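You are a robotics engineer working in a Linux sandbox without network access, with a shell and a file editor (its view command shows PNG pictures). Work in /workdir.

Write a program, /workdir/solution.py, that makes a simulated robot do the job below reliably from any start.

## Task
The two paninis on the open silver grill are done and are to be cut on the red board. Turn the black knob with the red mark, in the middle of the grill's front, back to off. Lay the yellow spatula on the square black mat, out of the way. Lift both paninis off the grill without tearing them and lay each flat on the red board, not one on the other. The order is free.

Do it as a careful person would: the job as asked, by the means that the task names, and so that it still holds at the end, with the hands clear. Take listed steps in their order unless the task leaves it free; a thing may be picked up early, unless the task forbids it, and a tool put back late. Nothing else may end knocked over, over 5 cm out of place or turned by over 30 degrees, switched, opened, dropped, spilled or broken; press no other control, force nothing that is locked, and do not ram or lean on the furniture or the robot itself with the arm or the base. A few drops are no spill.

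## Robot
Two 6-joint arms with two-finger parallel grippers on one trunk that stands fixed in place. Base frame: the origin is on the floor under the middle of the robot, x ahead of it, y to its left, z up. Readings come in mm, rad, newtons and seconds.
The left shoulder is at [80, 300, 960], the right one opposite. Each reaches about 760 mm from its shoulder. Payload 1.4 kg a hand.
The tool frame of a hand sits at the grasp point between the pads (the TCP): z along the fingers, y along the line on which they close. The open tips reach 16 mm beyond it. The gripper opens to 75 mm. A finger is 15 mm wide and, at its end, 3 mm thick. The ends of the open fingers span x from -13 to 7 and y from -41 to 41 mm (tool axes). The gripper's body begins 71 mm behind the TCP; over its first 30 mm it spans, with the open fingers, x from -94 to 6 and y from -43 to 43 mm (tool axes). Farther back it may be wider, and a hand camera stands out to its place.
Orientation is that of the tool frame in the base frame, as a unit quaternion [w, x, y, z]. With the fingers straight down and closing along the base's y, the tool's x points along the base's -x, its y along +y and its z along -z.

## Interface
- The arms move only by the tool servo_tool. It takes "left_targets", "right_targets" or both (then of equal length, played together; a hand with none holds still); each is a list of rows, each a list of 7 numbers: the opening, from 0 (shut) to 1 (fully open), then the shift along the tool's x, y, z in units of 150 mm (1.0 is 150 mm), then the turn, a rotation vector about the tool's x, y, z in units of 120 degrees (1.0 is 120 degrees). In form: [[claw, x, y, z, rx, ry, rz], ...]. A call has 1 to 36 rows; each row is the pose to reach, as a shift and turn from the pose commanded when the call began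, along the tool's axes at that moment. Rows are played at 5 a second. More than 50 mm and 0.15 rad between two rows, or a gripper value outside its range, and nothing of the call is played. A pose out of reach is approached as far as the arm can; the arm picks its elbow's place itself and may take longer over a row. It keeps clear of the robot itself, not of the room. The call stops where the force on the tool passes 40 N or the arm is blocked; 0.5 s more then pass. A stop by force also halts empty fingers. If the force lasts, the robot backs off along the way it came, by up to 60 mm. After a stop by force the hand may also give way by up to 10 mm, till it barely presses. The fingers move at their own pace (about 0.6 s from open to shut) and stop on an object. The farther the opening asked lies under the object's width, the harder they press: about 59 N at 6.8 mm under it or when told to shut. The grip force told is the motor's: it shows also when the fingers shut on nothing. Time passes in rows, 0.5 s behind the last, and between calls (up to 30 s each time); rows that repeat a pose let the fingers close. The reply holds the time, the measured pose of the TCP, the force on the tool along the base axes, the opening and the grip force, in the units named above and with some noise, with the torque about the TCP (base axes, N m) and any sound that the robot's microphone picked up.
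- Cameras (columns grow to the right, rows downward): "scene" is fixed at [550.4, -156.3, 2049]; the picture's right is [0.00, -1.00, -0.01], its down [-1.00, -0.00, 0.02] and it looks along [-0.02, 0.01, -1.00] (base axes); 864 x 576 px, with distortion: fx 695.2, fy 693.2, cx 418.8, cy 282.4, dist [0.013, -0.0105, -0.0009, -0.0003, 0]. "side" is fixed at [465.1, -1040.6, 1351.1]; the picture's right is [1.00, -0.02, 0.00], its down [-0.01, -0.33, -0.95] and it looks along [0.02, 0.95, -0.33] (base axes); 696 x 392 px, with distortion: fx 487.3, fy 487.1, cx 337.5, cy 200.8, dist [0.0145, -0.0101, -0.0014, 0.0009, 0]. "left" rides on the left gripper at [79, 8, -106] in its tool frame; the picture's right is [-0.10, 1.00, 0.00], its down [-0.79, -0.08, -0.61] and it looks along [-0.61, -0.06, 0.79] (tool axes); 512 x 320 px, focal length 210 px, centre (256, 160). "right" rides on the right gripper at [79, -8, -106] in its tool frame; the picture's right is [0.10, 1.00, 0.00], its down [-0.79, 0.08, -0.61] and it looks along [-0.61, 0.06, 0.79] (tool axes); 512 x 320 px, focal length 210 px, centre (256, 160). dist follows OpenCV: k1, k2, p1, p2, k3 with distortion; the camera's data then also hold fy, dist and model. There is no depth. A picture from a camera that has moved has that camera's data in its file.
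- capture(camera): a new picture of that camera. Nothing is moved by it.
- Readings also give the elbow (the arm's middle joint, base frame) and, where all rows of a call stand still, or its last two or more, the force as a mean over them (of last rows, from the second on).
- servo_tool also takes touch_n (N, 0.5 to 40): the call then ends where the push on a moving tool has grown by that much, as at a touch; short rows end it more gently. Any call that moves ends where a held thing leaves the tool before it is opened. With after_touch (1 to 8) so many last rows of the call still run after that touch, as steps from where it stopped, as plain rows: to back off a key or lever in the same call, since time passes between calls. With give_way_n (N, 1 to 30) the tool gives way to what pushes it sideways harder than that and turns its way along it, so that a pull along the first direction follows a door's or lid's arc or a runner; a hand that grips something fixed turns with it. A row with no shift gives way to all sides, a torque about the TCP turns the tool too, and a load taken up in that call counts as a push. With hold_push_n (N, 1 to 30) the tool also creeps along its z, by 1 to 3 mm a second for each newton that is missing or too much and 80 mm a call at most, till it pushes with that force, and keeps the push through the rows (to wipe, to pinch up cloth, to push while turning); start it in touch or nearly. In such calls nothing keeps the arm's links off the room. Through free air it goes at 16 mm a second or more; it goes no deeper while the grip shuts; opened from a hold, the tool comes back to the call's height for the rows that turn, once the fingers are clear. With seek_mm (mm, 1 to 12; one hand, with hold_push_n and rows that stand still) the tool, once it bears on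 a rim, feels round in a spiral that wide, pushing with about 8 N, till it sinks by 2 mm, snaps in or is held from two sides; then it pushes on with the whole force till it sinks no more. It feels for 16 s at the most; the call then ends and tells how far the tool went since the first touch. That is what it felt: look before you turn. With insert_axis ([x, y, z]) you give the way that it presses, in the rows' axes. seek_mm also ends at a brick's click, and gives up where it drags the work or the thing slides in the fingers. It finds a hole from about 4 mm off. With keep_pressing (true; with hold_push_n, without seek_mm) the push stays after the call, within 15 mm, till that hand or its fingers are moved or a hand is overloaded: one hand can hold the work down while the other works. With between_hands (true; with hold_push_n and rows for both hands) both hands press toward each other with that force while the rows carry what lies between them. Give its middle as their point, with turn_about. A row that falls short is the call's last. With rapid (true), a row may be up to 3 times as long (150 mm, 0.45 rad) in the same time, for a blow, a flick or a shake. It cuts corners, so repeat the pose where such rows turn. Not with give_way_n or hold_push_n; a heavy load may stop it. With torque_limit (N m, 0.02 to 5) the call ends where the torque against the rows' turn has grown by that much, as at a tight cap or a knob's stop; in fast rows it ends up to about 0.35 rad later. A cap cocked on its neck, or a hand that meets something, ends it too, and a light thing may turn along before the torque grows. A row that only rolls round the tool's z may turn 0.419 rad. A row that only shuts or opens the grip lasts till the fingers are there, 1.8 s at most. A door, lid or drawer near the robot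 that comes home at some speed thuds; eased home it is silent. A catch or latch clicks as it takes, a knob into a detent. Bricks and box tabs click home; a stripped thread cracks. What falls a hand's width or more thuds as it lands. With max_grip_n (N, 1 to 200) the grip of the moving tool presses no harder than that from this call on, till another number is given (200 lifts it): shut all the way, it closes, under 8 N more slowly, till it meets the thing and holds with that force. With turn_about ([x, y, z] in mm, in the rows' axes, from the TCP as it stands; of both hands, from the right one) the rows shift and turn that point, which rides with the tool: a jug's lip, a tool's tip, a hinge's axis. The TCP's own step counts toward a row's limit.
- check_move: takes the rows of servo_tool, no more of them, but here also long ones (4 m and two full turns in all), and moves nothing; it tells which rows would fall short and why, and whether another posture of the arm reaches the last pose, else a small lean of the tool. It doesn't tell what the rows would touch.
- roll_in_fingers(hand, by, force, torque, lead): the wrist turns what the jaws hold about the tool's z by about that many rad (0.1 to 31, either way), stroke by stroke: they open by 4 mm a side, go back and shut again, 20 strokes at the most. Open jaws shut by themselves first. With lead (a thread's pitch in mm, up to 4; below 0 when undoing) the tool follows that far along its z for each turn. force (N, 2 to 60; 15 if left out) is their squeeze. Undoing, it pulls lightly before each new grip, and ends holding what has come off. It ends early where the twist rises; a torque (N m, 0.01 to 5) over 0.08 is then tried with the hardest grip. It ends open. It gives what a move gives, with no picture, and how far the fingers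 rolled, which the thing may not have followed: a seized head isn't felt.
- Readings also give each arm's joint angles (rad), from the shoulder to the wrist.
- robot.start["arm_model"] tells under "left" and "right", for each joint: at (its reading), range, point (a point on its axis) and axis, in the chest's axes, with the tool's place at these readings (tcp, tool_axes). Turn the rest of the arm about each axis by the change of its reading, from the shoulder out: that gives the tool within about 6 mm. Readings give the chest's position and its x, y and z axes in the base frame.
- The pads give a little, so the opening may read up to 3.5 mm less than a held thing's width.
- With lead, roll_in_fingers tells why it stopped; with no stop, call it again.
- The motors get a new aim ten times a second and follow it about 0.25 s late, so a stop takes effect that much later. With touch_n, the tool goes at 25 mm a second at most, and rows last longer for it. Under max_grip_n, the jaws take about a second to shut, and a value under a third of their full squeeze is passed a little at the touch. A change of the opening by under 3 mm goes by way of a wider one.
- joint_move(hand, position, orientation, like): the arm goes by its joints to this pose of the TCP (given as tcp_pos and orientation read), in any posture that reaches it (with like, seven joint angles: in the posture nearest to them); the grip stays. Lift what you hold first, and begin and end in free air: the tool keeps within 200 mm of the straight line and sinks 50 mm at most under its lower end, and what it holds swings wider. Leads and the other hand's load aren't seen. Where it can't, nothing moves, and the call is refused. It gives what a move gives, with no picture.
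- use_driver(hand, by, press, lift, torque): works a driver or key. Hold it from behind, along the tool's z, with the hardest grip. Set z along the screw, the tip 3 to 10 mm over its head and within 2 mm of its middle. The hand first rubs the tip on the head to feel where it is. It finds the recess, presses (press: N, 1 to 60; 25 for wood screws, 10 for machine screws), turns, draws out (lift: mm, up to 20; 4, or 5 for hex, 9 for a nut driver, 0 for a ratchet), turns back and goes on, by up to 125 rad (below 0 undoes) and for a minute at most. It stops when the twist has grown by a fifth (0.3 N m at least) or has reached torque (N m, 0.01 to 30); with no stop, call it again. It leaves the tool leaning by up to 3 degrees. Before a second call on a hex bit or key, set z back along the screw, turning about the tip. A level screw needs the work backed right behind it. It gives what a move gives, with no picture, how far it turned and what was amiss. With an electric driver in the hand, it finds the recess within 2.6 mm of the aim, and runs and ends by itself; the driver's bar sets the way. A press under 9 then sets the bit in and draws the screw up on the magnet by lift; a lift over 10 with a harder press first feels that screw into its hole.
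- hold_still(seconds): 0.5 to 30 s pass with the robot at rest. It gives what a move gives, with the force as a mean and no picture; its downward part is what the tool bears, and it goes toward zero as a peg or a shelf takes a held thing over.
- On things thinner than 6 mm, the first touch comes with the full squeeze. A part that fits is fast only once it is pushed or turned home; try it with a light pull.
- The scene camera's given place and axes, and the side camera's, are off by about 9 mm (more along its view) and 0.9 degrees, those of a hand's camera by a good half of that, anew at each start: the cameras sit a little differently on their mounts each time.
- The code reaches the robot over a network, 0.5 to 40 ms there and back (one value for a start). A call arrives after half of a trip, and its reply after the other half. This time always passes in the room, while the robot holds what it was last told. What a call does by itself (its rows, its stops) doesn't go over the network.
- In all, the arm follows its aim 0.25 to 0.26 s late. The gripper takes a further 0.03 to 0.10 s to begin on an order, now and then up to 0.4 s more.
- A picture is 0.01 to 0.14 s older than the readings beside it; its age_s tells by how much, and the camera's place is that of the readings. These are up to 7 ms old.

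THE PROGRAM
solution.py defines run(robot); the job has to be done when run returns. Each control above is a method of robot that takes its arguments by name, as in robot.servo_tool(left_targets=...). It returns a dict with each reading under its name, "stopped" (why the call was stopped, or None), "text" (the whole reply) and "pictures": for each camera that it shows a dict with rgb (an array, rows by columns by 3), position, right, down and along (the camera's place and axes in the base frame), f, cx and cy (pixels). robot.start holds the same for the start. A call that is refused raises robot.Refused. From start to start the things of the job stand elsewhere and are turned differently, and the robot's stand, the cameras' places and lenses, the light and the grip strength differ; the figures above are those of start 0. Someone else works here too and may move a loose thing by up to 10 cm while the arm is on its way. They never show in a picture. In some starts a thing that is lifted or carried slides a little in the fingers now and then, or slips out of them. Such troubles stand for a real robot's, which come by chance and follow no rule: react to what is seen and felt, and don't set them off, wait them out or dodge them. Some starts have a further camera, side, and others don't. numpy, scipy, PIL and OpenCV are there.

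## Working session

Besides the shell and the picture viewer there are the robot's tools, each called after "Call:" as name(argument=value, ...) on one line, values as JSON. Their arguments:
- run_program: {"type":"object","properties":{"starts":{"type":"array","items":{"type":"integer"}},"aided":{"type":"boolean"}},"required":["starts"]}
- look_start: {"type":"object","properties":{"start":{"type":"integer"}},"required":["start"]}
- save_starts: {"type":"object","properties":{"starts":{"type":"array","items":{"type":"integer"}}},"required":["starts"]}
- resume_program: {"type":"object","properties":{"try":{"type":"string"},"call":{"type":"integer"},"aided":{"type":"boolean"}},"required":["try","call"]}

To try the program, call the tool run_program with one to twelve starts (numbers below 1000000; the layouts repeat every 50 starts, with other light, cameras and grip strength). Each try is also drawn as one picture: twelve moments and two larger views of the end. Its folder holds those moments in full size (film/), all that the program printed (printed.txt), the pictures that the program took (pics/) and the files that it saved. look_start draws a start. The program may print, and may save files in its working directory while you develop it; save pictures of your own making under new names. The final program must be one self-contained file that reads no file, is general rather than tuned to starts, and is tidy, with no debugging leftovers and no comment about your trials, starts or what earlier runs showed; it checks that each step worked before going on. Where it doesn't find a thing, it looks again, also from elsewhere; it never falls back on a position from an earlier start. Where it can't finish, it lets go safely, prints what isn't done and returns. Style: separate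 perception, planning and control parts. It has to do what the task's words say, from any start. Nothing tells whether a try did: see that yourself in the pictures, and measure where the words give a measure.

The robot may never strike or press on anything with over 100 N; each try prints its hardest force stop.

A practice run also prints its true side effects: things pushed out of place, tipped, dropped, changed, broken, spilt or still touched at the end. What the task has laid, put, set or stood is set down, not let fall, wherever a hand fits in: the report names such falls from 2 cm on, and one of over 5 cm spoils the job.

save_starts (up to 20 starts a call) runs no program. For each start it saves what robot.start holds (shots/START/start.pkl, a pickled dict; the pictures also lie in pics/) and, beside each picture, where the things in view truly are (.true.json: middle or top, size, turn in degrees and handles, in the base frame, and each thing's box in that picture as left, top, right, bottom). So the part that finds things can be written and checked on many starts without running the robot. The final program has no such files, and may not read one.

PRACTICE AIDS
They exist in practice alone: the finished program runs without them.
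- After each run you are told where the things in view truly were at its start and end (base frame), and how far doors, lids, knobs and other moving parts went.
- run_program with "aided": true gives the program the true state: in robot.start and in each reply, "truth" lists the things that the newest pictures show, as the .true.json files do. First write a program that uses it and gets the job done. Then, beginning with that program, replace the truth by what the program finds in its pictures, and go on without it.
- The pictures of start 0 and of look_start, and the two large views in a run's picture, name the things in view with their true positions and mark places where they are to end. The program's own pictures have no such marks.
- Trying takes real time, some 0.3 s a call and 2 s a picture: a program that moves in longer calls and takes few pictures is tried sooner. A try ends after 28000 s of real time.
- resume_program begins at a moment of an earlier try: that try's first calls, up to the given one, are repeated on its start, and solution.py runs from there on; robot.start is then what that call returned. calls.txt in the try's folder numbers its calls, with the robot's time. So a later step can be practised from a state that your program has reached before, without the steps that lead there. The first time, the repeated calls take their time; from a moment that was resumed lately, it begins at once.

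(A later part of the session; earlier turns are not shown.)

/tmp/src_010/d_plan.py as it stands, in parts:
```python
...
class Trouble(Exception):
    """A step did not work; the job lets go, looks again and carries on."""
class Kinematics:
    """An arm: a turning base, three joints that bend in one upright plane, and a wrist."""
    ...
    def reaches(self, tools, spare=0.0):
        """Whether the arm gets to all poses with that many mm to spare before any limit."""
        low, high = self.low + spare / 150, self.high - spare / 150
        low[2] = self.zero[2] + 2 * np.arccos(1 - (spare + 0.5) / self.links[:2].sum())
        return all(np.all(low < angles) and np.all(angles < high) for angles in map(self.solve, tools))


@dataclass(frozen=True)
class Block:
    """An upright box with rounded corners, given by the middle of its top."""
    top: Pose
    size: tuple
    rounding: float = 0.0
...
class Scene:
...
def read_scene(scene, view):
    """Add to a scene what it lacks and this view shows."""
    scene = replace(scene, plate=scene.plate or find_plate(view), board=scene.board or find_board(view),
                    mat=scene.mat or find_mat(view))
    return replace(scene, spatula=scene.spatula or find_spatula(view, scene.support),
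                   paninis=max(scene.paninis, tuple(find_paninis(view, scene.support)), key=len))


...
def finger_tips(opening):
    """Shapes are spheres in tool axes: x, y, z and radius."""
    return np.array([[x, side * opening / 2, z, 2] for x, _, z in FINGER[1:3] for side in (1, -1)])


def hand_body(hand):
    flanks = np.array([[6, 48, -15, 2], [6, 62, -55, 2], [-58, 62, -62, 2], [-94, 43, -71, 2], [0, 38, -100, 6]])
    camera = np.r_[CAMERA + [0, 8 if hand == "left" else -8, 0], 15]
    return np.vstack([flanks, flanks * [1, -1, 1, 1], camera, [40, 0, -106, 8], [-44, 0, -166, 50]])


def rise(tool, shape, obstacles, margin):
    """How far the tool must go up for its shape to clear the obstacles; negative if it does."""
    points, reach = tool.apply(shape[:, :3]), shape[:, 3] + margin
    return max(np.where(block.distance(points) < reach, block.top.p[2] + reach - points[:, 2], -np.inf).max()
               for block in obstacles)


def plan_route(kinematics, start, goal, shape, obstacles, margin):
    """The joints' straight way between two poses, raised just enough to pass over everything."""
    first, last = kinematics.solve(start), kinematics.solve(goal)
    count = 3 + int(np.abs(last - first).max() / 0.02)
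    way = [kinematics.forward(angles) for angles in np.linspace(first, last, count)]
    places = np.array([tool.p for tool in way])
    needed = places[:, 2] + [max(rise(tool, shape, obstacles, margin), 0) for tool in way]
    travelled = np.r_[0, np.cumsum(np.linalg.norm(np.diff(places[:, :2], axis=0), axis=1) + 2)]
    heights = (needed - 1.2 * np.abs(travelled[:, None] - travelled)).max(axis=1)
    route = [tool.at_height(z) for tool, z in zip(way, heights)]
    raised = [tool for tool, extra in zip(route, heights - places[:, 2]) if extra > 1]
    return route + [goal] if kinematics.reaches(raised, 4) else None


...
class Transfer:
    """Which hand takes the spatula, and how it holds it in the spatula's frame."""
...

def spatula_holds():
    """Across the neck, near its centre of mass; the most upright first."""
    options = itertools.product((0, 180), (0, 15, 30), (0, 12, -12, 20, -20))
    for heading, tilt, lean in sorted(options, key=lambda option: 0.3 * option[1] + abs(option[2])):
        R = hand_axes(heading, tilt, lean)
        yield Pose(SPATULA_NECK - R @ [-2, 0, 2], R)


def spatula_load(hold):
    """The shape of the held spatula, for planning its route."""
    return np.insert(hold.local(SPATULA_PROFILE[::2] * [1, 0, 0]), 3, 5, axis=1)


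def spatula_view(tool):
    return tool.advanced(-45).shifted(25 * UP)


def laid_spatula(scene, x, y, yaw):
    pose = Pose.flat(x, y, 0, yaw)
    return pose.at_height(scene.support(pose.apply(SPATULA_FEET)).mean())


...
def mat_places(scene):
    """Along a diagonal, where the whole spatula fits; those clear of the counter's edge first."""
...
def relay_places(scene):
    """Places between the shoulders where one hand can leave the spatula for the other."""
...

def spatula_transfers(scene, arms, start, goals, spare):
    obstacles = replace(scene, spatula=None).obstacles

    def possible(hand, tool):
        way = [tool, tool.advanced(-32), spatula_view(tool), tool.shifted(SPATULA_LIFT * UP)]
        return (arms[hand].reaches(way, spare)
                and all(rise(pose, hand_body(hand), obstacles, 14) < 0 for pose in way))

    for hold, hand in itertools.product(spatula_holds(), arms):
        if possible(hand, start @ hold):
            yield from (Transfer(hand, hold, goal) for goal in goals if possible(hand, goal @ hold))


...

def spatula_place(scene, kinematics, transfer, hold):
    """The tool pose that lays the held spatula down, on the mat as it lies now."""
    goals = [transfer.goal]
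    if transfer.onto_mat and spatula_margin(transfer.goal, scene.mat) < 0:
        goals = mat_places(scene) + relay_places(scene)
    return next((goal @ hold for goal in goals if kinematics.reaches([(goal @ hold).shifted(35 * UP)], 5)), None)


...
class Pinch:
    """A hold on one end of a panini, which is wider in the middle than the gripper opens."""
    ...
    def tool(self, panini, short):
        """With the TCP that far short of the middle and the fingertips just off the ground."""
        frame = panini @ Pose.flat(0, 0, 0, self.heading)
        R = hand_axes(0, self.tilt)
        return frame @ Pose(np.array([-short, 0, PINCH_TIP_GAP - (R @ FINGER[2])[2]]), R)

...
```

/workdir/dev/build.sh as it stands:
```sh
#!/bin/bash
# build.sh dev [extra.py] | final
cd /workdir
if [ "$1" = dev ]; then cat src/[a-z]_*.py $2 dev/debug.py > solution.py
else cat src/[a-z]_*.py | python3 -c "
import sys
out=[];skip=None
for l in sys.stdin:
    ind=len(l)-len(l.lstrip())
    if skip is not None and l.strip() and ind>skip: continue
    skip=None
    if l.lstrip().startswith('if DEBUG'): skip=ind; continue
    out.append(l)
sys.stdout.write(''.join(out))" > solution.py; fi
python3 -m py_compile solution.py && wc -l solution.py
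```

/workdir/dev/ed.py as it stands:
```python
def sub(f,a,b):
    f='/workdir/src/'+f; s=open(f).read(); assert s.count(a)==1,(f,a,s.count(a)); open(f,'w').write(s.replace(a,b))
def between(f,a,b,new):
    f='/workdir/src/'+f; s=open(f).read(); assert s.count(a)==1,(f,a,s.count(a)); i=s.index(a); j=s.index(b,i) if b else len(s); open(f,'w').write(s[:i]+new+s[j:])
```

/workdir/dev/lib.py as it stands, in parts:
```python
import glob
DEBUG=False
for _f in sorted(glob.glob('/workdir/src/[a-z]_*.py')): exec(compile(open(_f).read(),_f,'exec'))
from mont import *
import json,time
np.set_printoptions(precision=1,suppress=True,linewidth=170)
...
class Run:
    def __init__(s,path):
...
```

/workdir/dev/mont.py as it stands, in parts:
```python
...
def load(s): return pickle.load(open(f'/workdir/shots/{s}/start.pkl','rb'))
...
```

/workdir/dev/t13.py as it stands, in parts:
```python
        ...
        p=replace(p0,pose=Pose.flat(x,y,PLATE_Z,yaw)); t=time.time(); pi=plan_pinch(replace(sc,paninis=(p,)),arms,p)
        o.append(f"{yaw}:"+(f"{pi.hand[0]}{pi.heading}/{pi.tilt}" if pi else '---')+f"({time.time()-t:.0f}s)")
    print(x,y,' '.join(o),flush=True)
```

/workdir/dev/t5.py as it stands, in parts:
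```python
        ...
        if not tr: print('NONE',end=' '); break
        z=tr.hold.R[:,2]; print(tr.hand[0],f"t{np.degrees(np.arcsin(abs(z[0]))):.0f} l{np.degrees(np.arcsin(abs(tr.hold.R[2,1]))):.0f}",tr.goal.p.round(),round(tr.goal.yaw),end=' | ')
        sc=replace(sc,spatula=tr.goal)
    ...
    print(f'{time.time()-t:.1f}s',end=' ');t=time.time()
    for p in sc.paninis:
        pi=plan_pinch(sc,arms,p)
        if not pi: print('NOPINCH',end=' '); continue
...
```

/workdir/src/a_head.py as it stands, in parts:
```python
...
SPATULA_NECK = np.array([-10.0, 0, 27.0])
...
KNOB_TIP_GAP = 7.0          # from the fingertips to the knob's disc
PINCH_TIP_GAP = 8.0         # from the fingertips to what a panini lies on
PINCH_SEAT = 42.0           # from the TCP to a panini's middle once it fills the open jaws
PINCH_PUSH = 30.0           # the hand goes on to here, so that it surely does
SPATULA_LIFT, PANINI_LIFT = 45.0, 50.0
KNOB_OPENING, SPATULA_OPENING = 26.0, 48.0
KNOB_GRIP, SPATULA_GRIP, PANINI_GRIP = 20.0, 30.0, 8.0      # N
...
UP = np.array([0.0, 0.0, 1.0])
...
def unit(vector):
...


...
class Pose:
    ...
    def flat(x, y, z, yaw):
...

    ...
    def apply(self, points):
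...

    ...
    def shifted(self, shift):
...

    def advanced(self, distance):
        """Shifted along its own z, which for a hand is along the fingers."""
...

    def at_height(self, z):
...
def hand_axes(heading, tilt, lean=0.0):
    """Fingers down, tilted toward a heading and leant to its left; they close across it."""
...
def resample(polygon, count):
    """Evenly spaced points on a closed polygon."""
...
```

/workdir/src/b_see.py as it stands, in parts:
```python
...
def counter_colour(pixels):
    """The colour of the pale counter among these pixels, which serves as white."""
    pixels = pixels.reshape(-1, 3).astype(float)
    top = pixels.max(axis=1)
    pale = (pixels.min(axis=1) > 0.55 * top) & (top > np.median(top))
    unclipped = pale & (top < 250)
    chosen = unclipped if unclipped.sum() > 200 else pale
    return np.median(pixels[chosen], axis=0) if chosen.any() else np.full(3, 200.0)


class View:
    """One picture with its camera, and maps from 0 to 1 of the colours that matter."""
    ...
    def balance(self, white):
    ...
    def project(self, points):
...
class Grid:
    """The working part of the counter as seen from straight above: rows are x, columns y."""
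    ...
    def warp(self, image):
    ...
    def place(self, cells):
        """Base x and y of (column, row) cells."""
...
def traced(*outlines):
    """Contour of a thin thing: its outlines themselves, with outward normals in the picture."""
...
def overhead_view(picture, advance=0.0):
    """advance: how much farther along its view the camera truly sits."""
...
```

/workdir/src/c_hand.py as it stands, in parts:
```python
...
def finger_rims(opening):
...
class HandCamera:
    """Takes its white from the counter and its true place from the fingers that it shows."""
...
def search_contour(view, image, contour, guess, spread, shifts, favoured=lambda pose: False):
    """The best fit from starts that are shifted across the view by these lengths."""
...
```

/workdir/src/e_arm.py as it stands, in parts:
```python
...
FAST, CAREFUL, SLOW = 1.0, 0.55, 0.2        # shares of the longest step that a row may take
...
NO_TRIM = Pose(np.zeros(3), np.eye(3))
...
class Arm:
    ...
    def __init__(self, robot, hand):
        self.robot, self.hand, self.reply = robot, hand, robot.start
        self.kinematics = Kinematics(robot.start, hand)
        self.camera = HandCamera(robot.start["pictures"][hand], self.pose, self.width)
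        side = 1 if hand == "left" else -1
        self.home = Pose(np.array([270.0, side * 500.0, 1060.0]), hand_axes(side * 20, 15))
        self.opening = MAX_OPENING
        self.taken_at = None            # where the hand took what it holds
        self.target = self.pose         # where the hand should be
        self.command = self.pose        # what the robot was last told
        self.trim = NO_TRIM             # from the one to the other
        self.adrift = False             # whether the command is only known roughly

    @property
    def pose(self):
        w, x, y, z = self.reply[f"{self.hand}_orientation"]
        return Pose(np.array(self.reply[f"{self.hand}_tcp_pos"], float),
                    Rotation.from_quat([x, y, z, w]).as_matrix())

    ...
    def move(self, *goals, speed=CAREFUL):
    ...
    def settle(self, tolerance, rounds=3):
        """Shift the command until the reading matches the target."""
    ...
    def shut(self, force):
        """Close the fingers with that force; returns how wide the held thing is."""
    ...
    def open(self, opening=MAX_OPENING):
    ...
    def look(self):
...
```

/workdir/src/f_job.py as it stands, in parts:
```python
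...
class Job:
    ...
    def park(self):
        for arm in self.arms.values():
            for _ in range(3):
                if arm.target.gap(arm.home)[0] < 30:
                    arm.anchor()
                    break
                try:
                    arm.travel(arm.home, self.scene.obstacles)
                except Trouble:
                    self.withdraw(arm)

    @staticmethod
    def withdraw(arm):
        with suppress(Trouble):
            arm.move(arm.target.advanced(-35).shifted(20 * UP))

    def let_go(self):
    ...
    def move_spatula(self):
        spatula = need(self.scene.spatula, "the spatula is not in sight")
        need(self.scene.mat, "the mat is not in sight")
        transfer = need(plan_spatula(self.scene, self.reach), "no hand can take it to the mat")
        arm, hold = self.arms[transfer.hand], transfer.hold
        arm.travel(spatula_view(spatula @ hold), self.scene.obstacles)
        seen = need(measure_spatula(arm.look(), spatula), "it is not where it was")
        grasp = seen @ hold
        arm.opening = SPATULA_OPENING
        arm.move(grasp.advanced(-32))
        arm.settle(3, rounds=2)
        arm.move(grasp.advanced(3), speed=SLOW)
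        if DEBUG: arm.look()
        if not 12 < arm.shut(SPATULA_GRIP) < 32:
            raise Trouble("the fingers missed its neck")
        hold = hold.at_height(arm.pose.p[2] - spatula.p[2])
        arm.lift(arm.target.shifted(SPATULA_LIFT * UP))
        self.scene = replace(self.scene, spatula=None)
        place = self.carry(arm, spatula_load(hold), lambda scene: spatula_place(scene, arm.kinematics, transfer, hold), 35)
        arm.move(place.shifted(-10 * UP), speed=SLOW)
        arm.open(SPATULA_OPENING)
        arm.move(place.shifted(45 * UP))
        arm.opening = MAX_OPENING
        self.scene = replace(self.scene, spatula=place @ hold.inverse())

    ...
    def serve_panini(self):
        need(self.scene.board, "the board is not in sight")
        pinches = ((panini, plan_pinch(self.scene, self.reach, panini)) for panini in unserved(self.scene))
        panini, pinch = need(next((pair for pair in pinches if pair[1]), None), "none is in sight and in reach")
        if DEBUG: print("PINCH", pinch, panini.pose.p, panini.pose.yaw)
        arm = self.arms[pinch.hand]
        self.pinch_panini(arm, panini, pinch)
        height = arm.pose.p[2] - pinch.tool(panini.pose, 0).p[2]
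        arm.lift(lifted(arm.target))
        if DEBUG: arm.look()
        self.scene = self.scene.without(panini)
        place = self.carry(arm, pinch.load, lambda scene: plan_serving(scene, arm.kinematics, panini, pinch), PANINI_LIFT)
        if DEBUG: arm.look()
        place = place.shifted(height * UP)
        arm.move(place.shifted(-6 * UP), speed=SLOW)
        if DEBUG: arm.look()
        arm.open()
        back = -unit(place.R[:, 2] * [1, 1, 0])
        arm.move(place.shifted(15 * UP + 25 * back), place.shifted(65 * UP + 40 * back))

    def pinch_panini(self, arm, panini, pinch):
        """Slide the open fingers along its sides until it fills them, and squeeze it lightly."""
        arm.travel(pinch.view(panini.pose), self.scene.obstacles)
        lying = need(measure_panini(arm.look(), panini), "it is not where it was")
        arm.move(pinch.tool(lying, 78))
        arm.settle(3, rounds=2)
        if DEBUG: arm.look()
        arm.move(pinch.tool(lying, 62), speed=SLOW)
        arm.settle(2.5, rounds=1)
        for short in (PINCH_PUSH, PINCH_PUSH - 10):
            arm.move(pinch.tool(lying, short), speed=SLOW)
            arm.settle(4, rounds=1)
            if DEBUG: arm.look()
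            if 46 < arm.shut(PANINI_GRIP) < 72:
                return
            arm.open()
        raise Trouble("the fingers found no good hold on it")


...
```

View /workdir/view/m.png

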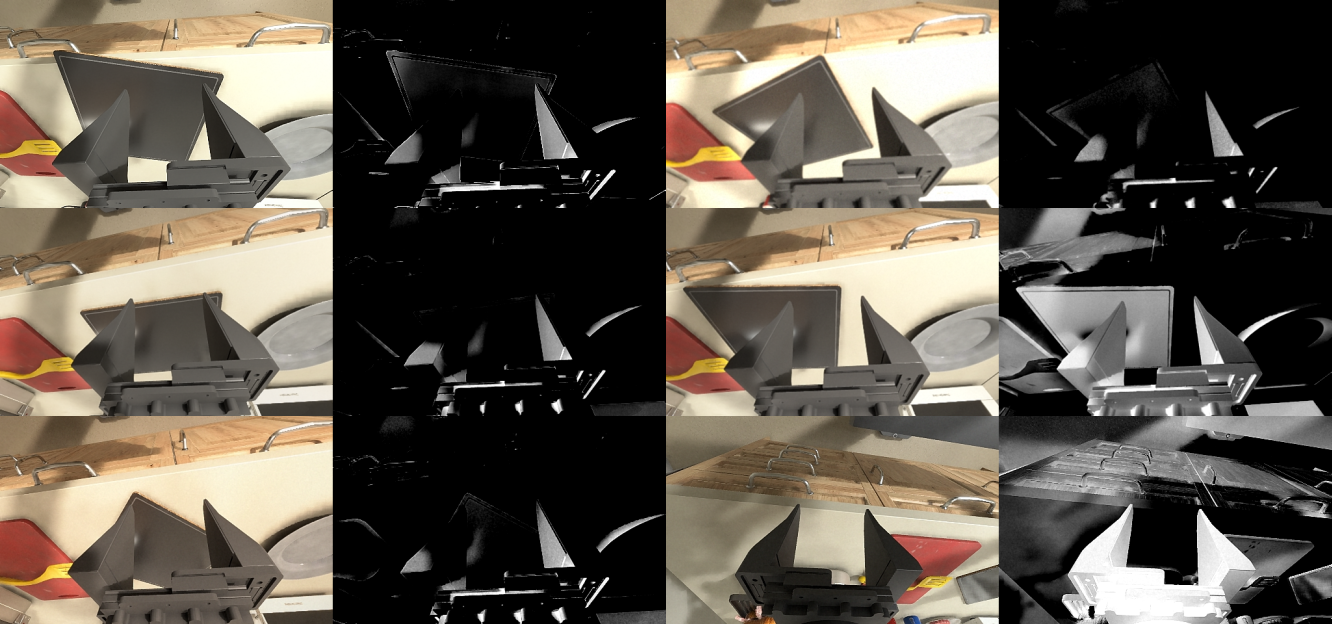

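```bash
cd /workdir/dev; grep -o 'out of reach.*' ../runs/011_start19/printed.txt | tail -2 | cut -c1-330; cat > /tmp/e3.py <<'EOF'
from ed import *
between('c_hand.py','class HandCamera:','def search_contour','''class HandCamera:
    """Takes its white from the counter and its true place from the fingers that it shows."""

    def __init__(self):
        self.white = None
        self.shades = []
        self.mount_shift = np.zeros(3)

    def view(self, picture, tool, opening):
        """The first picture must show the counter."""
        if self.white is None:
            grid = Grid(View(picture), COUNTER_Z, 4.0)
            x, y = np.moveaxis(grid.points[..., :2] - tool.p[:2], -1, 0)
            near = (np.abs(x - 140) < 70) & (np.abs(y) < 200)
            self.white = counter_colour(grid.warp(np.asarray(picture["rgb"]))[near])
        self.learn_mount(picture, tool, opening)
        view = View(picture, self.mount_shift).balance(self.white)
        body = np.array(list(itertools.product((6, -94), (-45, 45), (-54, -80))))
        hidden = np.zeros(view.visible.shape, np.uint8)
        for part in (*finger_rims(opening), body):
            cv2.fillConvexPoly(hidden, cv2.convexHull(view.project(tool.apply(part)).astype(np.int32)), 1)
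        view.visible = 1.0 - cv2.dilate(hidden, np.ones((5, 5), np.uint8)).astype(np.float32)
        return view

    def learn_mount(self, picture, tool, opening):
        """In the mean of several pictures the open fingers stay sharp and the rest fades."""
        if opening < MAX_OPENING - 2:
            return
        view = View(picture)
        self.shades.append(-np.log(view.rgb.mean(axis=2, dtype=np.float32) + 8))
        fingers = traced(*[resample(rim, 80) for rim in finger_rims(opening)])
        seen, share = search_contour(view, np.mean(self.shades, axis=0), fingers, tool,
                                     (4, 4, 4, 0.1, 0.1, 0.1), (-6, 0, 6))
        if DEBUG: self.share = share
        if share > 0.45:
            self.mount_shift = (tool.p - seen.p) @ view.pose.R


''')
EOF
PYTHONPATH=. python3 /tmp/e3.py; cat > t18.py <<'EOF'
import glob
DEBUG=True
for _f in sorted(glob.glob('/workdir/src/[a-z]_*.py')): exec(compile(open(_f).read(),_f,'exec'))
from mont import *
import sys,time
np.set_printoptions(precision=1,suppress=True,linewidth=170)
def tcp(d,h): q=d[h+'_orientation']; return Pose(np.array(d[h+'_tcp_pos'],float),Rotation.from_quat([q[1],q[2],q[3],q[0]]).as_matrix())
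for path in sorted(sum([glob.glob('/workdir/runs/'+p) for p in sys.argv[1:]],[])):
    d=pickle.load(open(path+'/start.pkl','rb')); o=[]
    for h in ('right','left'):
        c=HandCamera(); seq=[(d['pictures'][h],d)]+[(r['pictures'][h],r['reading']) for r in (pickle.load(open(f,'rb')) for f in sorted(glob.glob(f'{path}/c*_{h}.pkl')))]
        seq=[s for s in seq if s[1][h+'_gripper_width']>73]; res=[]
        for p,r in seq[:6]:
            t=time.time(); c.learn_mount(p,tcp(r,h),r[h+'_gripper_width']); res.append((c.share,c.mount_shift))
        o.append(h[0]+str(res[-1][1])+' '+' '.join(f"{s:.2f}/{np.linalg.norm(m-res[-1][1]):.1f}" for s,m in res[:4]))
    print(path[-7:],*o,f"{time.time()-t:.2f}s")
EOF
python3 t18.py '011_*' '010_*'
```

```text
out of reach, approached as far as the arm can: row 1 (row 1: the arm can't take that pose from this posture; short by 8.0 mm and 0.0 rad) | stops so far: 36, the hardest at 40 N
out of reach, approached as far as the arm can: row 1 (row 1: the arm can't take that pose from this posture; short by 0.0 mm and 0.07 rad) | stops so far: 36, the hardest at 40 N
start10 r[-7.8 -2.8 -3.8] 0.68/2.2 0.66/2.0 0.61/1.3 0.68/1.4 l[0.3 4.6 7.8] 0.44/9.0 0.71/0.0 0.04s
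start11 r[-0.1 -6.2  5.7] 0.67/1.2 0.62/1.5 0.59/1.4 0.67/1.3 l[ 4.5 -7.3  8.5] 0.50/0.6 0.66/0.0 0.04s
start12 r[ 2.7 -0.8  2.7] 0.72/0.1 0.69/0.4 0.68/0.6 0.68/1.0 l[ 1.3 -4.5 -4.1] 0.53/0.3 0.68/0.0 0.04s
start13 r[ 1.8 -4.8 -1.5] 0.71/1.9 0.70/0.7 0.68/0.9 0.70/1.3 l[4.3 8.8 4.9] 0.44/11.0 0.67/0.0 0.04s
_start4 r[-1.  -3.5 -5.6] 0.68/0.9 0.69/0.8 0.68/0.9 0.67/1.4 l[ 7.6 -1.2 -2.4] 0.47/0.9 0.65/0.0 0.04s
_start7 r[-5.  -0.8  4.4] 0.71/0.8 0.66/2.2 0.68/1.1 0.73/0.3 l[ 7.   2.1 -4.1] 0.40/8.4 0.55/0.0 0.04s
_start8 r[ 5.2 -1.4 -6.1] 0.66/0.7 0.69/0.5 0.69/0.4 0.69/1.4 l[-0.6  0.7 -3.8] 0.56/0.6 0.66/0.0 0.04s
_start9 r[ 5.3 -0.9 -3.6] 0.68/1.7 0.69/0.9 0.65/1.2 0.70/3.2 l[ -6.4 -10.6  -5.3] 0.41/13.4 0.54/0.0 0.04s
start14 r[ 5.6 -0.3  3. ] 0.70/0.9 0.66/0.7 0.63/0.9 0.68/0.9 l[-4.9 -3.6 10.6] 0.57/1.4 0.69/0.0 0.04s
start15 r[2.4 7.1 0.4] 0.68/1.1 0.67/0.9 0.65/0.6 0.69/1.2 l[ 2.  -0.5  4.8] 0.51/0.5 0.60/0.0 0.04s
start16 r[-1.3 -1.6 -1. ] 0.72/0.4 0.67/0.5 0.64/2.6 0.66/2.4 l[ 2.9  4.4 -3. ] 0.41/6.1 0.66/0.0 0.04s
start17 r[1.1 1.4 7.9] 0.67/1.1 0.57/1.6 0.56/1.9 0.57/1.5 l[-0.3 -2.6 -7.4] 0.53/0.7 0.59/0.0 0.04s
start18 r[-0.6  4.6 -1. ] 0.66/0.5 0.68/0.6 0.65/0.5 0.67/0.4 l[-1.6  2.4  8.8] 0.42/9.3 0.59/0.0 0.04s
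start19 r[-4.  -0.3  6.3] 0.73/0.9 0.72/1.4 0.66/2.9 0.66/3.6 l[ 3.6 -3.3 -3.2] 0.51/0.0 0.04s
start20 r[-0.3  7.5 -3.6] 0.53/0.5 0.49/0.7 0.47/0.4 0.51/1.4 l[-2.9 -0.9  4.9] 0.50/0.8 0.60/0.0 0.04s
start21 r[ 7.4  5.4 -1.5] 0.71/1.0 0.67/1.3 0.66/0.1 0.66/3.0 l[-0.6  7.  -0.3] 0.41/7.0 0.64/0.6 0.66/0.0 0.04s
start22 r[-2.1  0.2  3. ] 0.72/1.3 0.73/1.8 0.71/2.6 0.71/2.2 l[-0.8 -3.7 -4.4] 0.59/1.0 0.73/0.0 0.04s
start23 r[ 7.8 -0.6 10. ] 0.68/2.1 0.67/1.6 0.58/0.7 0.64/1.4 l[4.1 3.7 6.7] 0.57/2.0 0.58/1.5 0.65/0.0 0.04s
start24 r[ 0.4  0.  -8.6] 0.64/1.3 0.60/0.2 0.56/1.8 0.63/2.7 l[ 0.5 -0.2 -1.8] 0.43/1.9 0.65/0.0 0.04s
start25 r[-1.9 -5.7 -7.2] 0.65/0.8 0.61/0.4 0.58/0.2 0.66/0.6 l[-3.4  2.5  5.9] 0.66/0.4 0.68/0.0 0.04s
```

```bash
cd /workdir/dev; cat > /tmp/e4.py <<'EOF'
from ed import *
between('c_hand.py','class HandCamera:','        view = View(picture, self.mount_shift)','''class HandCamera:
    """Takes its white from the counter and its true place from the fingers that it shows."""

    def __init__(self, picture, tool, opening):
        view = View(picture)
        grid = Grid(view, COUNTER_Z, 4.0)
        x, y = np.moveaxis(grid.points[..., :2] - tool.p[:2], -1, 0)
        self.white = counter_colour(grid.warp(view.rgb)[(np.abs(x - 150) < 70) & (np.abs(y) < 330)])
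        self.shades, self.mount_shift = [], np.zeros(3)
        self.learn_mount(picture, tool, opening)

    def view(self, picture, tool, opening):
        self.learn_mount(picture, tool, opening)
''')
sub('c_hand.py','if share > 0.45:','if share > 0.3:')
sub('b_see.py','''    pale = (pixels.min(axis=1) > 0.55 * top) & (top > np.median(top))
''','''    pale = (pixels.min(axis=1) > 0.55 * top) & (top > max(np.median(top), 0.7 * np.percentile(top, 90)))
''')
EOF
PYTHONPATH=. python3 /tmp/e4.py; sed -i 's/c=HandCamera(); seq/c=HandCamera(d["pictures"][h],tcp(d,h),75); c.shades=[]; seq/' t18.py; python3 t18.py '011_start2*' '010_start1*' | cut -c1-170; cat > t19.py <<'EOF'
from lib import *
def old(pixels):
    pixels = pixels.reshape(-1, 3).astype(float); top = pixels.max(axis=1)
    pale = (pixels.min(axis=1) > 0.55 * top) & (top > np.median(top)); un = pale & (top < 250); ch = un if un.sum() > 200 else pale
    return np.median(pixels[ch], axis=0)
R=[];Lf=[];O=[]
for s in range(40):
    d=load(s)
    for h,A in (('right',R),('left',Lf)):
        tool=tcp(d,h); c=HandCamera(d['pictures'][h],tool,75); v=View(d['pictures'][h]); g=Grid(v,COUNTER_Z,4.0); x,y=np.moveaxis(g.points[...,:2]-tool.p[:2],-1,0)
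        A.append(np.r_[c.white,c.white/old(g.warp(v.rgb)[(abs(x-170)<70)&(abs(y)<200)])])
    v=View(d['pictures']['scene']); px=Grid(v, COUNTER_Z, 8.0).warp(v.rgb)[15:-12]; O.append(counter_colour(px)/old(px))
np.set_printoptions(precision=2)
for A in (R,Lf,O): print(np.min(A,0),np.median(A,0),np.max(A,0))
EOF
python3 t19.py
```

```text
start10 r[-7.8 -2.8 -3.8] 0.68/2.2 0.66/2.0 0.61/1.3 0.68/1.4 l[0.3 4.6 7.8] 0.44/1.1 0.71/0.0 0.04s
start11 r[-0.1 -6.2  5.7] 0.67/1.2 0.62/1.5 0.59/1.4 0.67/1.3 l[ 4.5 -7.3  8.5] 0.50/0.6 0.66/0.0 0.04s
start12 r[ 2.7 -0.8  2.7] 0.72/0.1 0.69/0.4 0.68/0.6 0.68/1.0 l[ 1.3 -4.5 -4.1] 0.53/0.3 0.68/0.0 0.03s
start13 r[ 1.8 -4.8 -1.5] 0.71/1.9 0.70/0.7 0.68/0.9 0.70/1.3 l[4.3 8.8 4.9] 0.44/0.9 0.67/0.0 0.04s
start20 r[-0.3  7.5 -3.6] 0.53/0.5 0.49/0.7 0.47/0.4 0.51/1.4 l[-2.9 -0.9  4.9] 0.50/0.8 0.60/0.0 0.04s
start21 r[ 7.4  5.4 -1.5] 0.71/1.0 0.67/1.3 0.66/0.1 0.66/3.0 l[-0.6  7.  -0.3] 0.41/0.5 0.64/0.6 0.66/0.0 0.04s
start22 r[-2.1  0.2  3. ] 0.72/1.3 0.73/1.8 0.71/2.6 0.71/2.2 l[-0.8 -3.7 -4.4] 0.59/1.0 0.73/0.0 0.04s
start23 r[ 7.8 -0.6 10. ] 0.68/2.1 0.67/1.6 0.58/0.7 0.64/1.4 l[4.1 3.7 6.7] 0.57/2.0 0.58/1.5 0.65/0.0 0.04s
start24 r[ 0.4  0.  -8.6] 0.64/1.3 0.60/0.2 0.56/1.8 0.63/2.7 l[ 0.5 -0.2 -1.8] 0.43/0.7 0.65/0.0 0.04s
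start25 r[-1.9 -5.7 -7.2] 0.65/0.8 0.61/0.4 0.58/0.2 0.66/0.6 l[-3.4  2.5  5.9] 0.66/0.4 0.68/0.0 0.03s
[197.   173.   140.     0.89   0.84   0.82] [227.   214.   179.     1.01   1.01   1.01] [255.   252.   207.     1.08   1.08   1.08]
[184.   173.   154.     1.     1.     1.01] [212.   198.   176.75   1.79   1.77   1.74] [243.   232.   214.     2.44   2.41   2.2 ]
[1. 1. 1.] [1.   1.01 1.01] [1.08 1.08 1.08]
```

```bash
cd /workdir/dev; cat > t20.py <<'EOF'
from lib import *
r=Run('/workdir/runs/010_start10'); k=Kinematics(r.start,'right'); print(k.links,k.shoulder,k.points[0],k.wrist)
for z in (PLATE_Z,BOARD_Z):
  for tilt in (30,40,45,50,55,60,70):
    o=[]
    for spare in (4,12,24):
        p=Pinch('right',0,tilt); 
        o.append(max([x for x in range(300,900,4) if k.reaches([p.tool(Pose.flat(x,-300,z,0),0)],spare)],default=0)-80)
    T=p.tool(Pose.flat(0,0,z,0),0); print(z,tilt,o,'camera',(T.apply(CAMERA)-[0,0,z]).round())
for lean in (0,12,20,28,36,44):
    R=hand_axes(90,0,-lean); o=[]
    for spare in (12,20,28):
        o.append(max([x for x in range(300,900,4) if k.reaches([(T:=Pose(np.array([x,-180,946.]),R)),spatula_view(T),T.shifted(45*UP)],spare)],default=0))
    print(lean,R[:,2],o)
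EOF
python3 t20.py
```

```text
[264.  252.2  74. ] [ 20. 960.] [  59.9 -299.9  919.1] [ -44.     0.  -166.3]
1004.0 30 [496, 484, 472] camera [-121.    0.   77.]
1004.0 40 [548, 536, 524] camera [-129.    0.   54.]
1004.0 45 [572, 564, 548] camera [-131.    0.   42.]
1004.0 50 [596, 588, 576] camera [-132.    0.   30.]
1004.0 55 [620, 612, 600] camera [-132.    0.   18.]
1004.0 60 [644, 636, 624] camera [-131.    0.    5.]
1004.0 70 [684, 676, 664] camera [-127.    0.  -19.]
921.0 30 [544, 536, 524] camera [-121.    0.   77.]
921.0 40 [592, 584, 568] camera [-129.    0.   54.]
921.0 45 [612, 604, 592] camera [-131.    0.   42.]
921.0 50 [636, 628, 616] camera [-132.    0.   30.]
921.0 55 [656, 648, 636] camera [-132.    0.   18.]
921.0 60 [676, 668, 656] camera [-131.    0.    5.]
921.0 70 [708, 700, 688] camera [-127.    0.  -19.]
0 [ 0.  0. -1.] [0, 0, 0]
12 [ 0.2 -0.  -1. ] [500, 484, 460]
20 [ 0.3 -0.  -0.9] [564, 552, 544]
28 [ 0.5 -0.  -0.9] [600, 592, 584]
36 [ 0.6 -0.  -0.8] [640, 632, 620]
44 [ 0.7 -0.  -0.7] [676, 668, 660]
```

```bash
cd /workdir/dev; cat > /tmp/e5.py <<'EOF'
from ed import *
sub('a_head.py','PINCH_TIP_GAP = 8.0 ','PINCH_TIP_GAP = 6.0 ')
sub('a_head.py','PINCH_PUSH = 30.0 ','PINCH_PUSH = 33.0 ')
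sub('d_plan.py','''        return all(np.all(low < angles) and np.all(angles < high) for angles in map(self.solve, tools))
''','''        return all(np.all(low < angles) and np.all(angles < high) for angles in map(self.solve, tools))

    def drawn_in(self, tool, spare):
        """The pose itself, or if that stretches the arm too far, the next one toward the shoulder."""
        inward = unit((self.points[0] - tool.p) * [1, 1, 0])
        poses = (tool.shifted(step * inward) for step in range(0, 90, 3))
        return next((pose for pose in poses if self.reaches([pose], spare)), tool)
''')
sub('d_plan.py','''    route = [tool.at_height(z) for tool, z in zip(way, heights)]
''','''    route = [kinematics.drawn_in(tool.at_height(z), 10) for tool, z in zip(way, heights)]
''')
between('d_plan.py','def spatula_holds():','def spatula_load','''def spatula_holds(limit):
    """Holds across the neck with the reach that each must have to spare; the least awkward first."""
    options = itertools.product((0, 180), (0, 15, 30, 40), range(-42, 43, 7), (40, 28, 16))
    rated = [(0.3 * tilt + abs(lean) + 0.7 * (40 - spare), hand_axes(heading, tilt, lean), spare)
             for heading, tilt, lean, spare in options]
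    holds = []
    for awkwardness, R, spare in sorted(rated, key=lambda option: option[0]):
        if awkwardness <= limit:
            hold = Pose(SPATULA_NECK - R @ [-2, 0, 5], R).advanced(6)
            lowest = hold.apply(finger_tips(SPATULA_OPENING)[:, :3])[:, 2].min()
            holds.append((hold.advanced(min(lowest - 1, 0) / -R[2, 2]), spare))
    return holds


''')
between('d_plan.py','def spatula_transfers','def spatula_place','''def spatula_transfers(scene, arms, holds, start, goals):
    obstacles = replace(scene, spatula=None).obstacles

    def possible(hand, tool, spare):
        way = [spatula_view(tool), tool.shifted(SPATULA_LIFT * UP), tool.advanced(-35), tool]
        return (arms[hand].reaches(way, spare)
                and all(rise(pose, hand_body(hand), obstacles, 12) < 0 for pose in way))

    for (hold, spare), hand in itertools.product(holds, arms):
        if possible(hand, start @ hold, spare):
            yield from (Transfer(hand, hold, goal) for goal in goals if possible(hand, goal @ hold, spare))


def plan_spatula(scene, arms):
    """Straight to the mat if one hand reaches both; else to where the other hand can take over."""
    goals, relays = mat_places(scene), relay_places(scene)
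    for holds in map(spatula_holds, (30, 42, 70)):
        direct = spatula_transfers(scene, arms, holds, scene.spatula, goals)
        relayed = (replace(transfer, onto_mat=False)
                   for transfer in spatula_transfers(scene, arms, holds, scene.spatula, relays)
                   if any(spatula_transfers(scene, arms, holds, transfer.goal, goals)))
        if transfer := next(itertools.chain(direct, relayed), None):
            return transfer
    return None


''')
sub('e_arm.py','''        self.trim = NO_TRIM
        self.move(goal, speed=SLOW)
''','''        self.trim = NO_TRIM
        self.move(self.kinematics.drawn_in(goal, 16), speed=SLOW)

    def withdraw(self):
        """Draw the fingers back and up, which also bends a stretched arm."""
        with suppress(Trouble):
            self.move(self.kinematics.drawn_in(self.target.advanced(-35).shifted(20 * UP), 25))
''')
sub('f_job.py','''                    self.withdraw(arm)

    @staticmethod
    def withdraw(arm):
        with suppress(Trouble):
            arm.move(arm.target.advanced(-35).shifted(20 * UP))
''','''                    arm.withdraw()
''')
sub('f_job.py','                self.withdraw(arm)','                arm.withdraw()')
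sub('f_job.py','''        arm.move(grasp.advanced(-32))
        arm.settle(3, rounds=2)
        arm.move(grasp.advanced(3), speed=SLOW)
''','''        arm.move(grasp.advanced(-35))
        arm.settle(3, rounds=2)
        arm.move(grasp, speed=SLOW)
        arm.settle(4, rounds=2)
''')
between('f_job.py','''        for short in (PINCH_PUSH, PINCH_PUSH - 10):''','''        raise Trouble("the fingers found no good''','''        arm.move(pinch.tool(lying, PINCH_PUSH), speed=SLOW)
        arm.settle(3, rounds=1)
        if DEBUG: arm.look()
        for least_width in (53, 50, 44):
            if least_width < arm.shut(PANINI_GRIP) < 72:
                return
            arm.open()
            arm.move(arm.target.advanced(4.5), speed=SLOW)
            arm.settle(2, rounds=1)
''')
sub('f_job.py','''        """Slide the open fingers along its sides until it fills them, and squeeze it lightly."""
''','''        """Slide the open fingers along its sides until it fills them, and squeeze it lightly.

        If they sink in far, they have only the upper slice and must go lower.
        """
''')
sub('f_job.py','arm.move(place.shifted(-6 * UP), speed=SLOW)','arm.move(place.shifted(-9 * UP), speed=SLOW)')
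EOF
PYTHONPATH=. python3 /tmp/e5.py; python3 - <<'EOF'
import re
s=open('t5.py').read()
s=s.replace("print(tr.hand[0],f\"t{","print(tr.hand[0],max(sp for sp in range(0,80,4) if arms[tr.hand].reaches([spatula_view(p@tr.hold) for p in (sc.spatula,tr.goal)],sp)),f\"t{")
s=s.replace("    for p in sc.paninis:\n","    for p in sc.paninis*(len(sys.argv)>3):\n")
open('t5.py','w').write(s)
EOF
python3 t5.py 0 40 | cut -c1-150
```

```text
[264.  252.3  74. ] [ -44.    -0.  -166.3] [ 20. 960.] [-0.0, 0.0, 0.24, -0.24, 0.0, -0.0] [0.0, 0.0, -0.0, 0.0001, 0.0, 0.0001]
[264.  252.2  74. ] [ -44.     0.  -166.3] [ 20. 960.] [-0.0, 0.0, 0.24, -0.24, 3.142, -0.0] [0.0, 0.0, -0.0001, 0.0001, -0.0, 0.0]
0 knob True -24 r 48 t15 l21 [450.   0. 918.] 80 | l 56 t40 l14 [588. 146. 916.] 125 | 0.4s 0.0s
1 knob True -24 r 44 t0 l21 [450.  30. 918.] 120 | l 52 t30 l0 [457. 208. 916.] 125 | 0.3s 0.0s
2 knob True -24 r 44 t0 l21 [450.  30. 918.] 120 | l 52 t30 l0 [486. 186. 916.] 155 | 0.3s 0.0s
3 knob True -24 r 48 t0 l21 [480. -30. 916.] 120 | l 52 t40 l0 [533. 231. 916.] 133 | 0.3s 0.0s
4 knob True -24 r 40 t0 l21 [450.  30. 918.] 120 | l 52 t30 l0 [475. 147. 916.] 127 | 0.3s 0.0s
5 knob True -24 r 32 t0 l21 [480.   0. 916.] 120 | l 64 t40 l0 [549. 250. 916.] -177 | 0.3s 0.0s
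6 knob True -24 r 48 t0 l21 [450.   0. 916.] 120 | l 76 t40 l0 [545. 208. 916.] 179 | 0.3s 0.0s
7 knob True -24 r 40 t0 l21 [450.  30. 918.] 120 | l 52 t30 l0 [493. 157. 916.] 134 | 0.3s 0.0s
8 knob True -24 r 44 t0 l21 [450.  30. 916.] 120 | l 56 t40 l0 [583. 240. 916.] 150 | 0.3s 0.0s
9 knob True -24 r 40 t0 l21 [450.  30. 918.] 120 | l 52 t30 l0 [500. 167. 916.] 135 | 0.3s 0.0s
10 knob True -24 r 40 t0 l21 [450.  30. 918.] 120 | l 52 t30 l0 [495. 202. 916.] 154 | 0.3s 0.0s
11 knob True -24 r 32 t0 l21 [480.   0. 916.] 120 | l 64 t40 l0 [547. 236. 916.] -168 | 0.3s 0.0s
12 knob True -24 r 40 t0 l21 [450.  30. 918.] 120 | l 44 t30 l0 [527. 199. 916.] -159 | 0.3s 0.0s
13 knob True -24 r 44 t0 l21 [450.  30. 918.] 120 | l 52 t30 l0 [485. 187. 916.] 149 | 0.3s 0.0s
14 knob True -24 r 44 t0 l21 [450.  30. 916.] 120 | l 76 t40 l0 [560. 234. 916.] 163 | 0.3s 0.0s
15 knob True -24 r 32 t0 l21 [480.   0. 916.] 120 | l 64 t40 l0 [545. 276. 916.] -157 | 0.3s 0.0s
16 knob True -24 r 40 t0 l21 [450.  30. 918.] 120 | l 52 t30 l0 [490. 202. 916.] 126 | 0.3s 0.0s
17 knob True -24 r 48 t0 l21 [480. -30. 916.] 120 | l 44 t40 l0 [588. 172. 916.] -172 | 0.3s 0.0s
18 knob True -24 r 40 t0 l21 [450.  30. 918.] 120 | l 52 t30 l0 [490. 226. 916.] 160 | 0.3s 0.0s
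19 knob True -24 r 48 t0 l21 [480. -60. 916.] 120 | l 60 t40 l14 [551. 187. 916.] 137 | 0.3s 0.0s
20 knob True -24 r 44 t0 l21 [450.  30. 918.] 120 | l 52 t30 l0 [450. 150. 916.] 157 | 0.3s 0.0s
21 knob True -24 r 44 t0 l21 [450.  30. 918.] 120 | l 52 t30 l0 [492. 155. 916.] 129 | 0.3s 0.0s
22 knob True -24 r 44 t0 l21 [480. -30. 918.] 120 | l 60 t40 l14 [583. 131. 916.] 126 | 0.3s 0.0s
23 knob True -24 r 44 t0 l21 [450.  30. 916.] 120 | l 60 t40 l0 [580. 165. 916.] 160 | 0.3s 0.0s
24 knob True -24 r 48 t0 l21 [480. -30. 916.] 120 | l 52 t40 l0 [486. 242. 916.] 148 | 0.3s 0.0s
25 knob True -24 r 44 t0 l21 [480. -30. 918.] 120 | l 64 t40 l7 [434. 119. 916.] 139 | 0.3s 0.0s
26 knob True -24 r 40 t0 l21 [450.  30. 918.] 120 | l 52 t30 l0 [435. 166. 916.] 134 | 0.3s 0.0s
27 knob True -24 r 44 t0 l21 [480. -60. 916.] 100 | l 56 t40 l14 [538. 203. 916.] 133 | 0.3s 0.0s
28 knob True -24 r 52 t0 l21 [480. -60. 916.] 120 | l 60 t40 l14 [546. 200. 916.] 138 | 0.3s 0.0s
29 knob True -24 r 48 t0 l21 [480. -30. 916.] 120 | l 52 t40 l0 [549. 225. 916.] 139 | 0.3s 0.0s
30 knob True -24 r 40 t0 l21 [450.  30. 918.] 120 | l 52 t30 l0 [472. 154. 916.] 119 | 0.3s 0.0s
31 knob True -24 r 32 t0 l21 [480.   0. 916.] 120 | l 64 t40 l0 [505. 271. 916.] -174 | 0.3s 0.0s
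32 knob True -24 r 44 t0 l21 [480. -30. 918.] 120 | l 64 t40 l7 [449. 112. 916.] 116 | 0.3s 0.0s
33 knob True -24 r 48 t0 l21 [450.   0. 916.] 120 | l 60 t40 l0 [513. 214. 916.] 116 | 0.3s 0.0s
34 knob True -24 r 48 t15 l21 [450.   0. 918.] 80 | l 44 t40 l7 [576. 146. 916.] 129 | 0.3s 0.0s
35 knob True -24 r 48 t0 l21 [450.   0. 916.] 120 | l 76 t40 l0 [522. 218. 916.] 176 | 0.3s 0.0s
36 knob True -24 r 40 t0 l21 [450.  30. 918.] 120 | l 52 t40 l0 [537. 152. 916.] 120 | 0.3s 0.0s
37 knob True -24 r 44 t0 l21 [480. -30. 916.] 120 | l 52 t40 l0 [562. 196. 916.] 133 | 0.3s 0.0s
38 knob True -24 r 40 t0 l21 [450.  30. 918.] 120 | l 68 t40 l0 [538. 149. 916.] 131 | 0.3s 0.0s
39 knob True -24 r 44 t15 l21 [450.  30. 918.] 100 | l 64 t40 l0 [520. 198. 916.] 152 | 0.3s 0.0s
```

```bash
cd /workdir/dev; python3 - <<'EOF'
from ed import *
sub('d_plan.py','(0, 15, 30, 40), range(-42, 43, 7)','(0, 15, 30), range(-42, 43, 7)')
EOF
python3 t5.py 0 40 | tail -40 | sed -E 's/knob True -24 //; s/ +/ /g; s/\. / /g' | cut -c1-90 | awk 'NR%2==1'; cat > t21.py <<'EOF'
from lib import *
r=Run('/workdir/runs/010_start10'); sc=read_scene(Scene(),overhead_view(r.start['pictures']['scene'],r.adv))
arms={h:Kinematics(r.start,h) for h in ('right','left')}
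for x in (400,450,600,650,690):
  for y in (-200,-100,50):
    o=[]
    for yaw in (90,-90,45,135,0,180):
        t=time.time(); tr=plan_spatula(replace(sc,spatula=laid_spatula(sc,x,y,yaw)),arms)
        o.append(f"{yaw}:"+(f"{tr.hand[0]}{'M' if tr.onto_mat else 'R'} t{np.degrees(np.arcsin(abs(tr.hold.R[0,2]))):.0f} l{np.degrees(np.arcsin(abs(tr.hold.R[2,1]))):.0f}" if tr else '---')+(f"({time.time()-t:.0f}s)" if time.time()-t>2 else ''))
    print(x,y,' | '.join(o),flush=True)
EOF
python3 t21.py; ./build.sh dev
```

```text
0 r 48 t15 l21 [450 0 918.] 80 | l 52 t15 l21 [480 90 913.] 60 | 1.8s 0.0s
2 r 44 t0 l21 [450 30 918.] 120 | l 52 t30 l0 [486 186 916.] 155 | 0.3s 0.0s
4 r 40 t0 l21 [450 30 918.] 120 | l 52 t30 l0 [475 147 916.] 127 | 0.3s 0.0s
6 r 48 t0 l21 [450 0 916.] 120 | l 40 t30 l0 [545 208 916.] 179 | 0.3s 0.0s
8 r 44 t0 l21 [450 30 916.] 120 | l 52 t30 l21 [583 240 916.] 150 | 0.3s 0.0s
10 r 40 t0 l21 [450 30 918.] 120 | l 52 t30 l0 [495 202 916.] 154 | 0.3s 0.0s
12 r 40 t0 l21 [450 30 918.] 120 | l 44 t30 l0 [527 199 916.] -159 | 0.3s 0.0s
14 r 44 t0 l21 [450 30 916.] 120 | l 36 t30 l0 [560 234 916.] 163 | 0.3s 0.0s
16 r 40 t0 l21 [450 30 918.] 120 | l 52 t30 l0 [490 202 916.] 126 | 0.3s 0.0s
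18 r 40 t0 l21 [450 30 918.] 120 | l 52 t30 l0 [490 226 916.] 160 | 0.3s 0.0s
20 r 44 t0 l21 [450 30 918.] 120 | l 52 t30 l0 [450 150 916.] 157 | 0.3s 0.0s
22 r 44 t0 l21 [480 -30 918.] 120 | l 40 t30 l21 [583 131 916.] 126 | 1.5s 0.0s
24 r 52 t0 l21 [450 -30 916.] 120 | l 48 t30 l14 [486 242 916.] 148 | 0.3s 0.0s
26 r 40 t0 l21 [450 30 918.] 120 | l 52 t30 l0 [435 166 916.] 134 | 0.3s 0.0s
28 r 44 t15 l21 [450 30 918.] 100 | l 48 t30 l7 [546 200 916.] 138 | 0.3s 0.0s
30 r 40 t0 l21 [450 30 918.] 120 | l 52 t30 l0 [472 154 916.] 119 | 0.2s 0.0s
32 r 44 t0 l21 [450 -30 918.] 100 | l 52 t30 l14 [449 112 916.] 116 | 0.3s 0.0s
34 r 48 t15 l21 [450 0 918.] 80 | l 52 t30 l21 [574 145 916.] 121 | 0.3s 0.0s
36 r 40 t0 l21 [450 30 918.] 120 | l 60 t30 l14 [537 152 916.] 120 | 0.3s 0.0s
38 r 40 t0 l21 [450 30 918.] 120 | l 60 t30 l14 [538 149 916.] 131 | 0.3s 0.0s
400 -200 90:rR t30 l7 | -90:rR t0 l14 | 45:rR t30 l0 | 135:rR t30 l0 | 0:rR t30 l0 | 180:rR t30 l0
400 -100 90:rR t30 l0 | -90:lM t30 l14 | 45:rR t30 l0 | 135:rR t0 l21 | 0:lM t30 l14 | 180:rR t30 l0
400 50 90:lM t30 l0 | -90:lM t30 l0 | 45:lM t0 l14 | 135:lM t30 l0 | 0:lM t30 l0 | 180:lM t30 l0
450 -200 90:rR t15 l14 | -90:rR t0 l14 | 45:rR t30 l0 | 135:rR t30 l0 | 0:rR t30 l0 | 180:rR t30 l0
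450 -100 90:rR t30 l7 | -90:rR t30 l7 | 45:rR t30 l0 | 135:rR t0 l21 | 0:rR t30 l0 | 180:rR t30 l0
450 50 90:lM t30 l7 | -90:lM t30 l7 | 45:lM t0 l14 | 135:lM t30 l0 | 0:lM t30 l0 | 180:lM t30 l0
600 -200 90:--- | -90:rR t0 l28 | 45:rR t30 l21 | 135:rR t30 l21 | 0:rR t30 l14 | 180:---
600 -100 90:--- | -90:--- | 45:--- | 135:--- | 0:--- | 180:---
600 50 90:lR t15 l42 | -90:lR t0 l35 | 45:lR t30 l35 | 135:--- | 0:--- | 180:---
650 -200 90:--- | -90:--- | 45:--- | 135:--- | 0:--- | 180:---
650 -100 90:--- | -90:--- | 45:--- | 135:--- | 0:--- | 180:---
650 50 90:--- | -90:--- | 45:--- | 135:--- | 0:--- | 180:---
690 -200 90:--- | -90:--- | 45:--- | 135:--- | 0:--- | 180:---
690 -100 90:--- | -90:--- | 45:--- | 135:--- | 0:--- | 180:---
690 50 90:--- | -90:--- | 45:--- | 135:--- | 0:--- | 180:---
1376 solution.py
```

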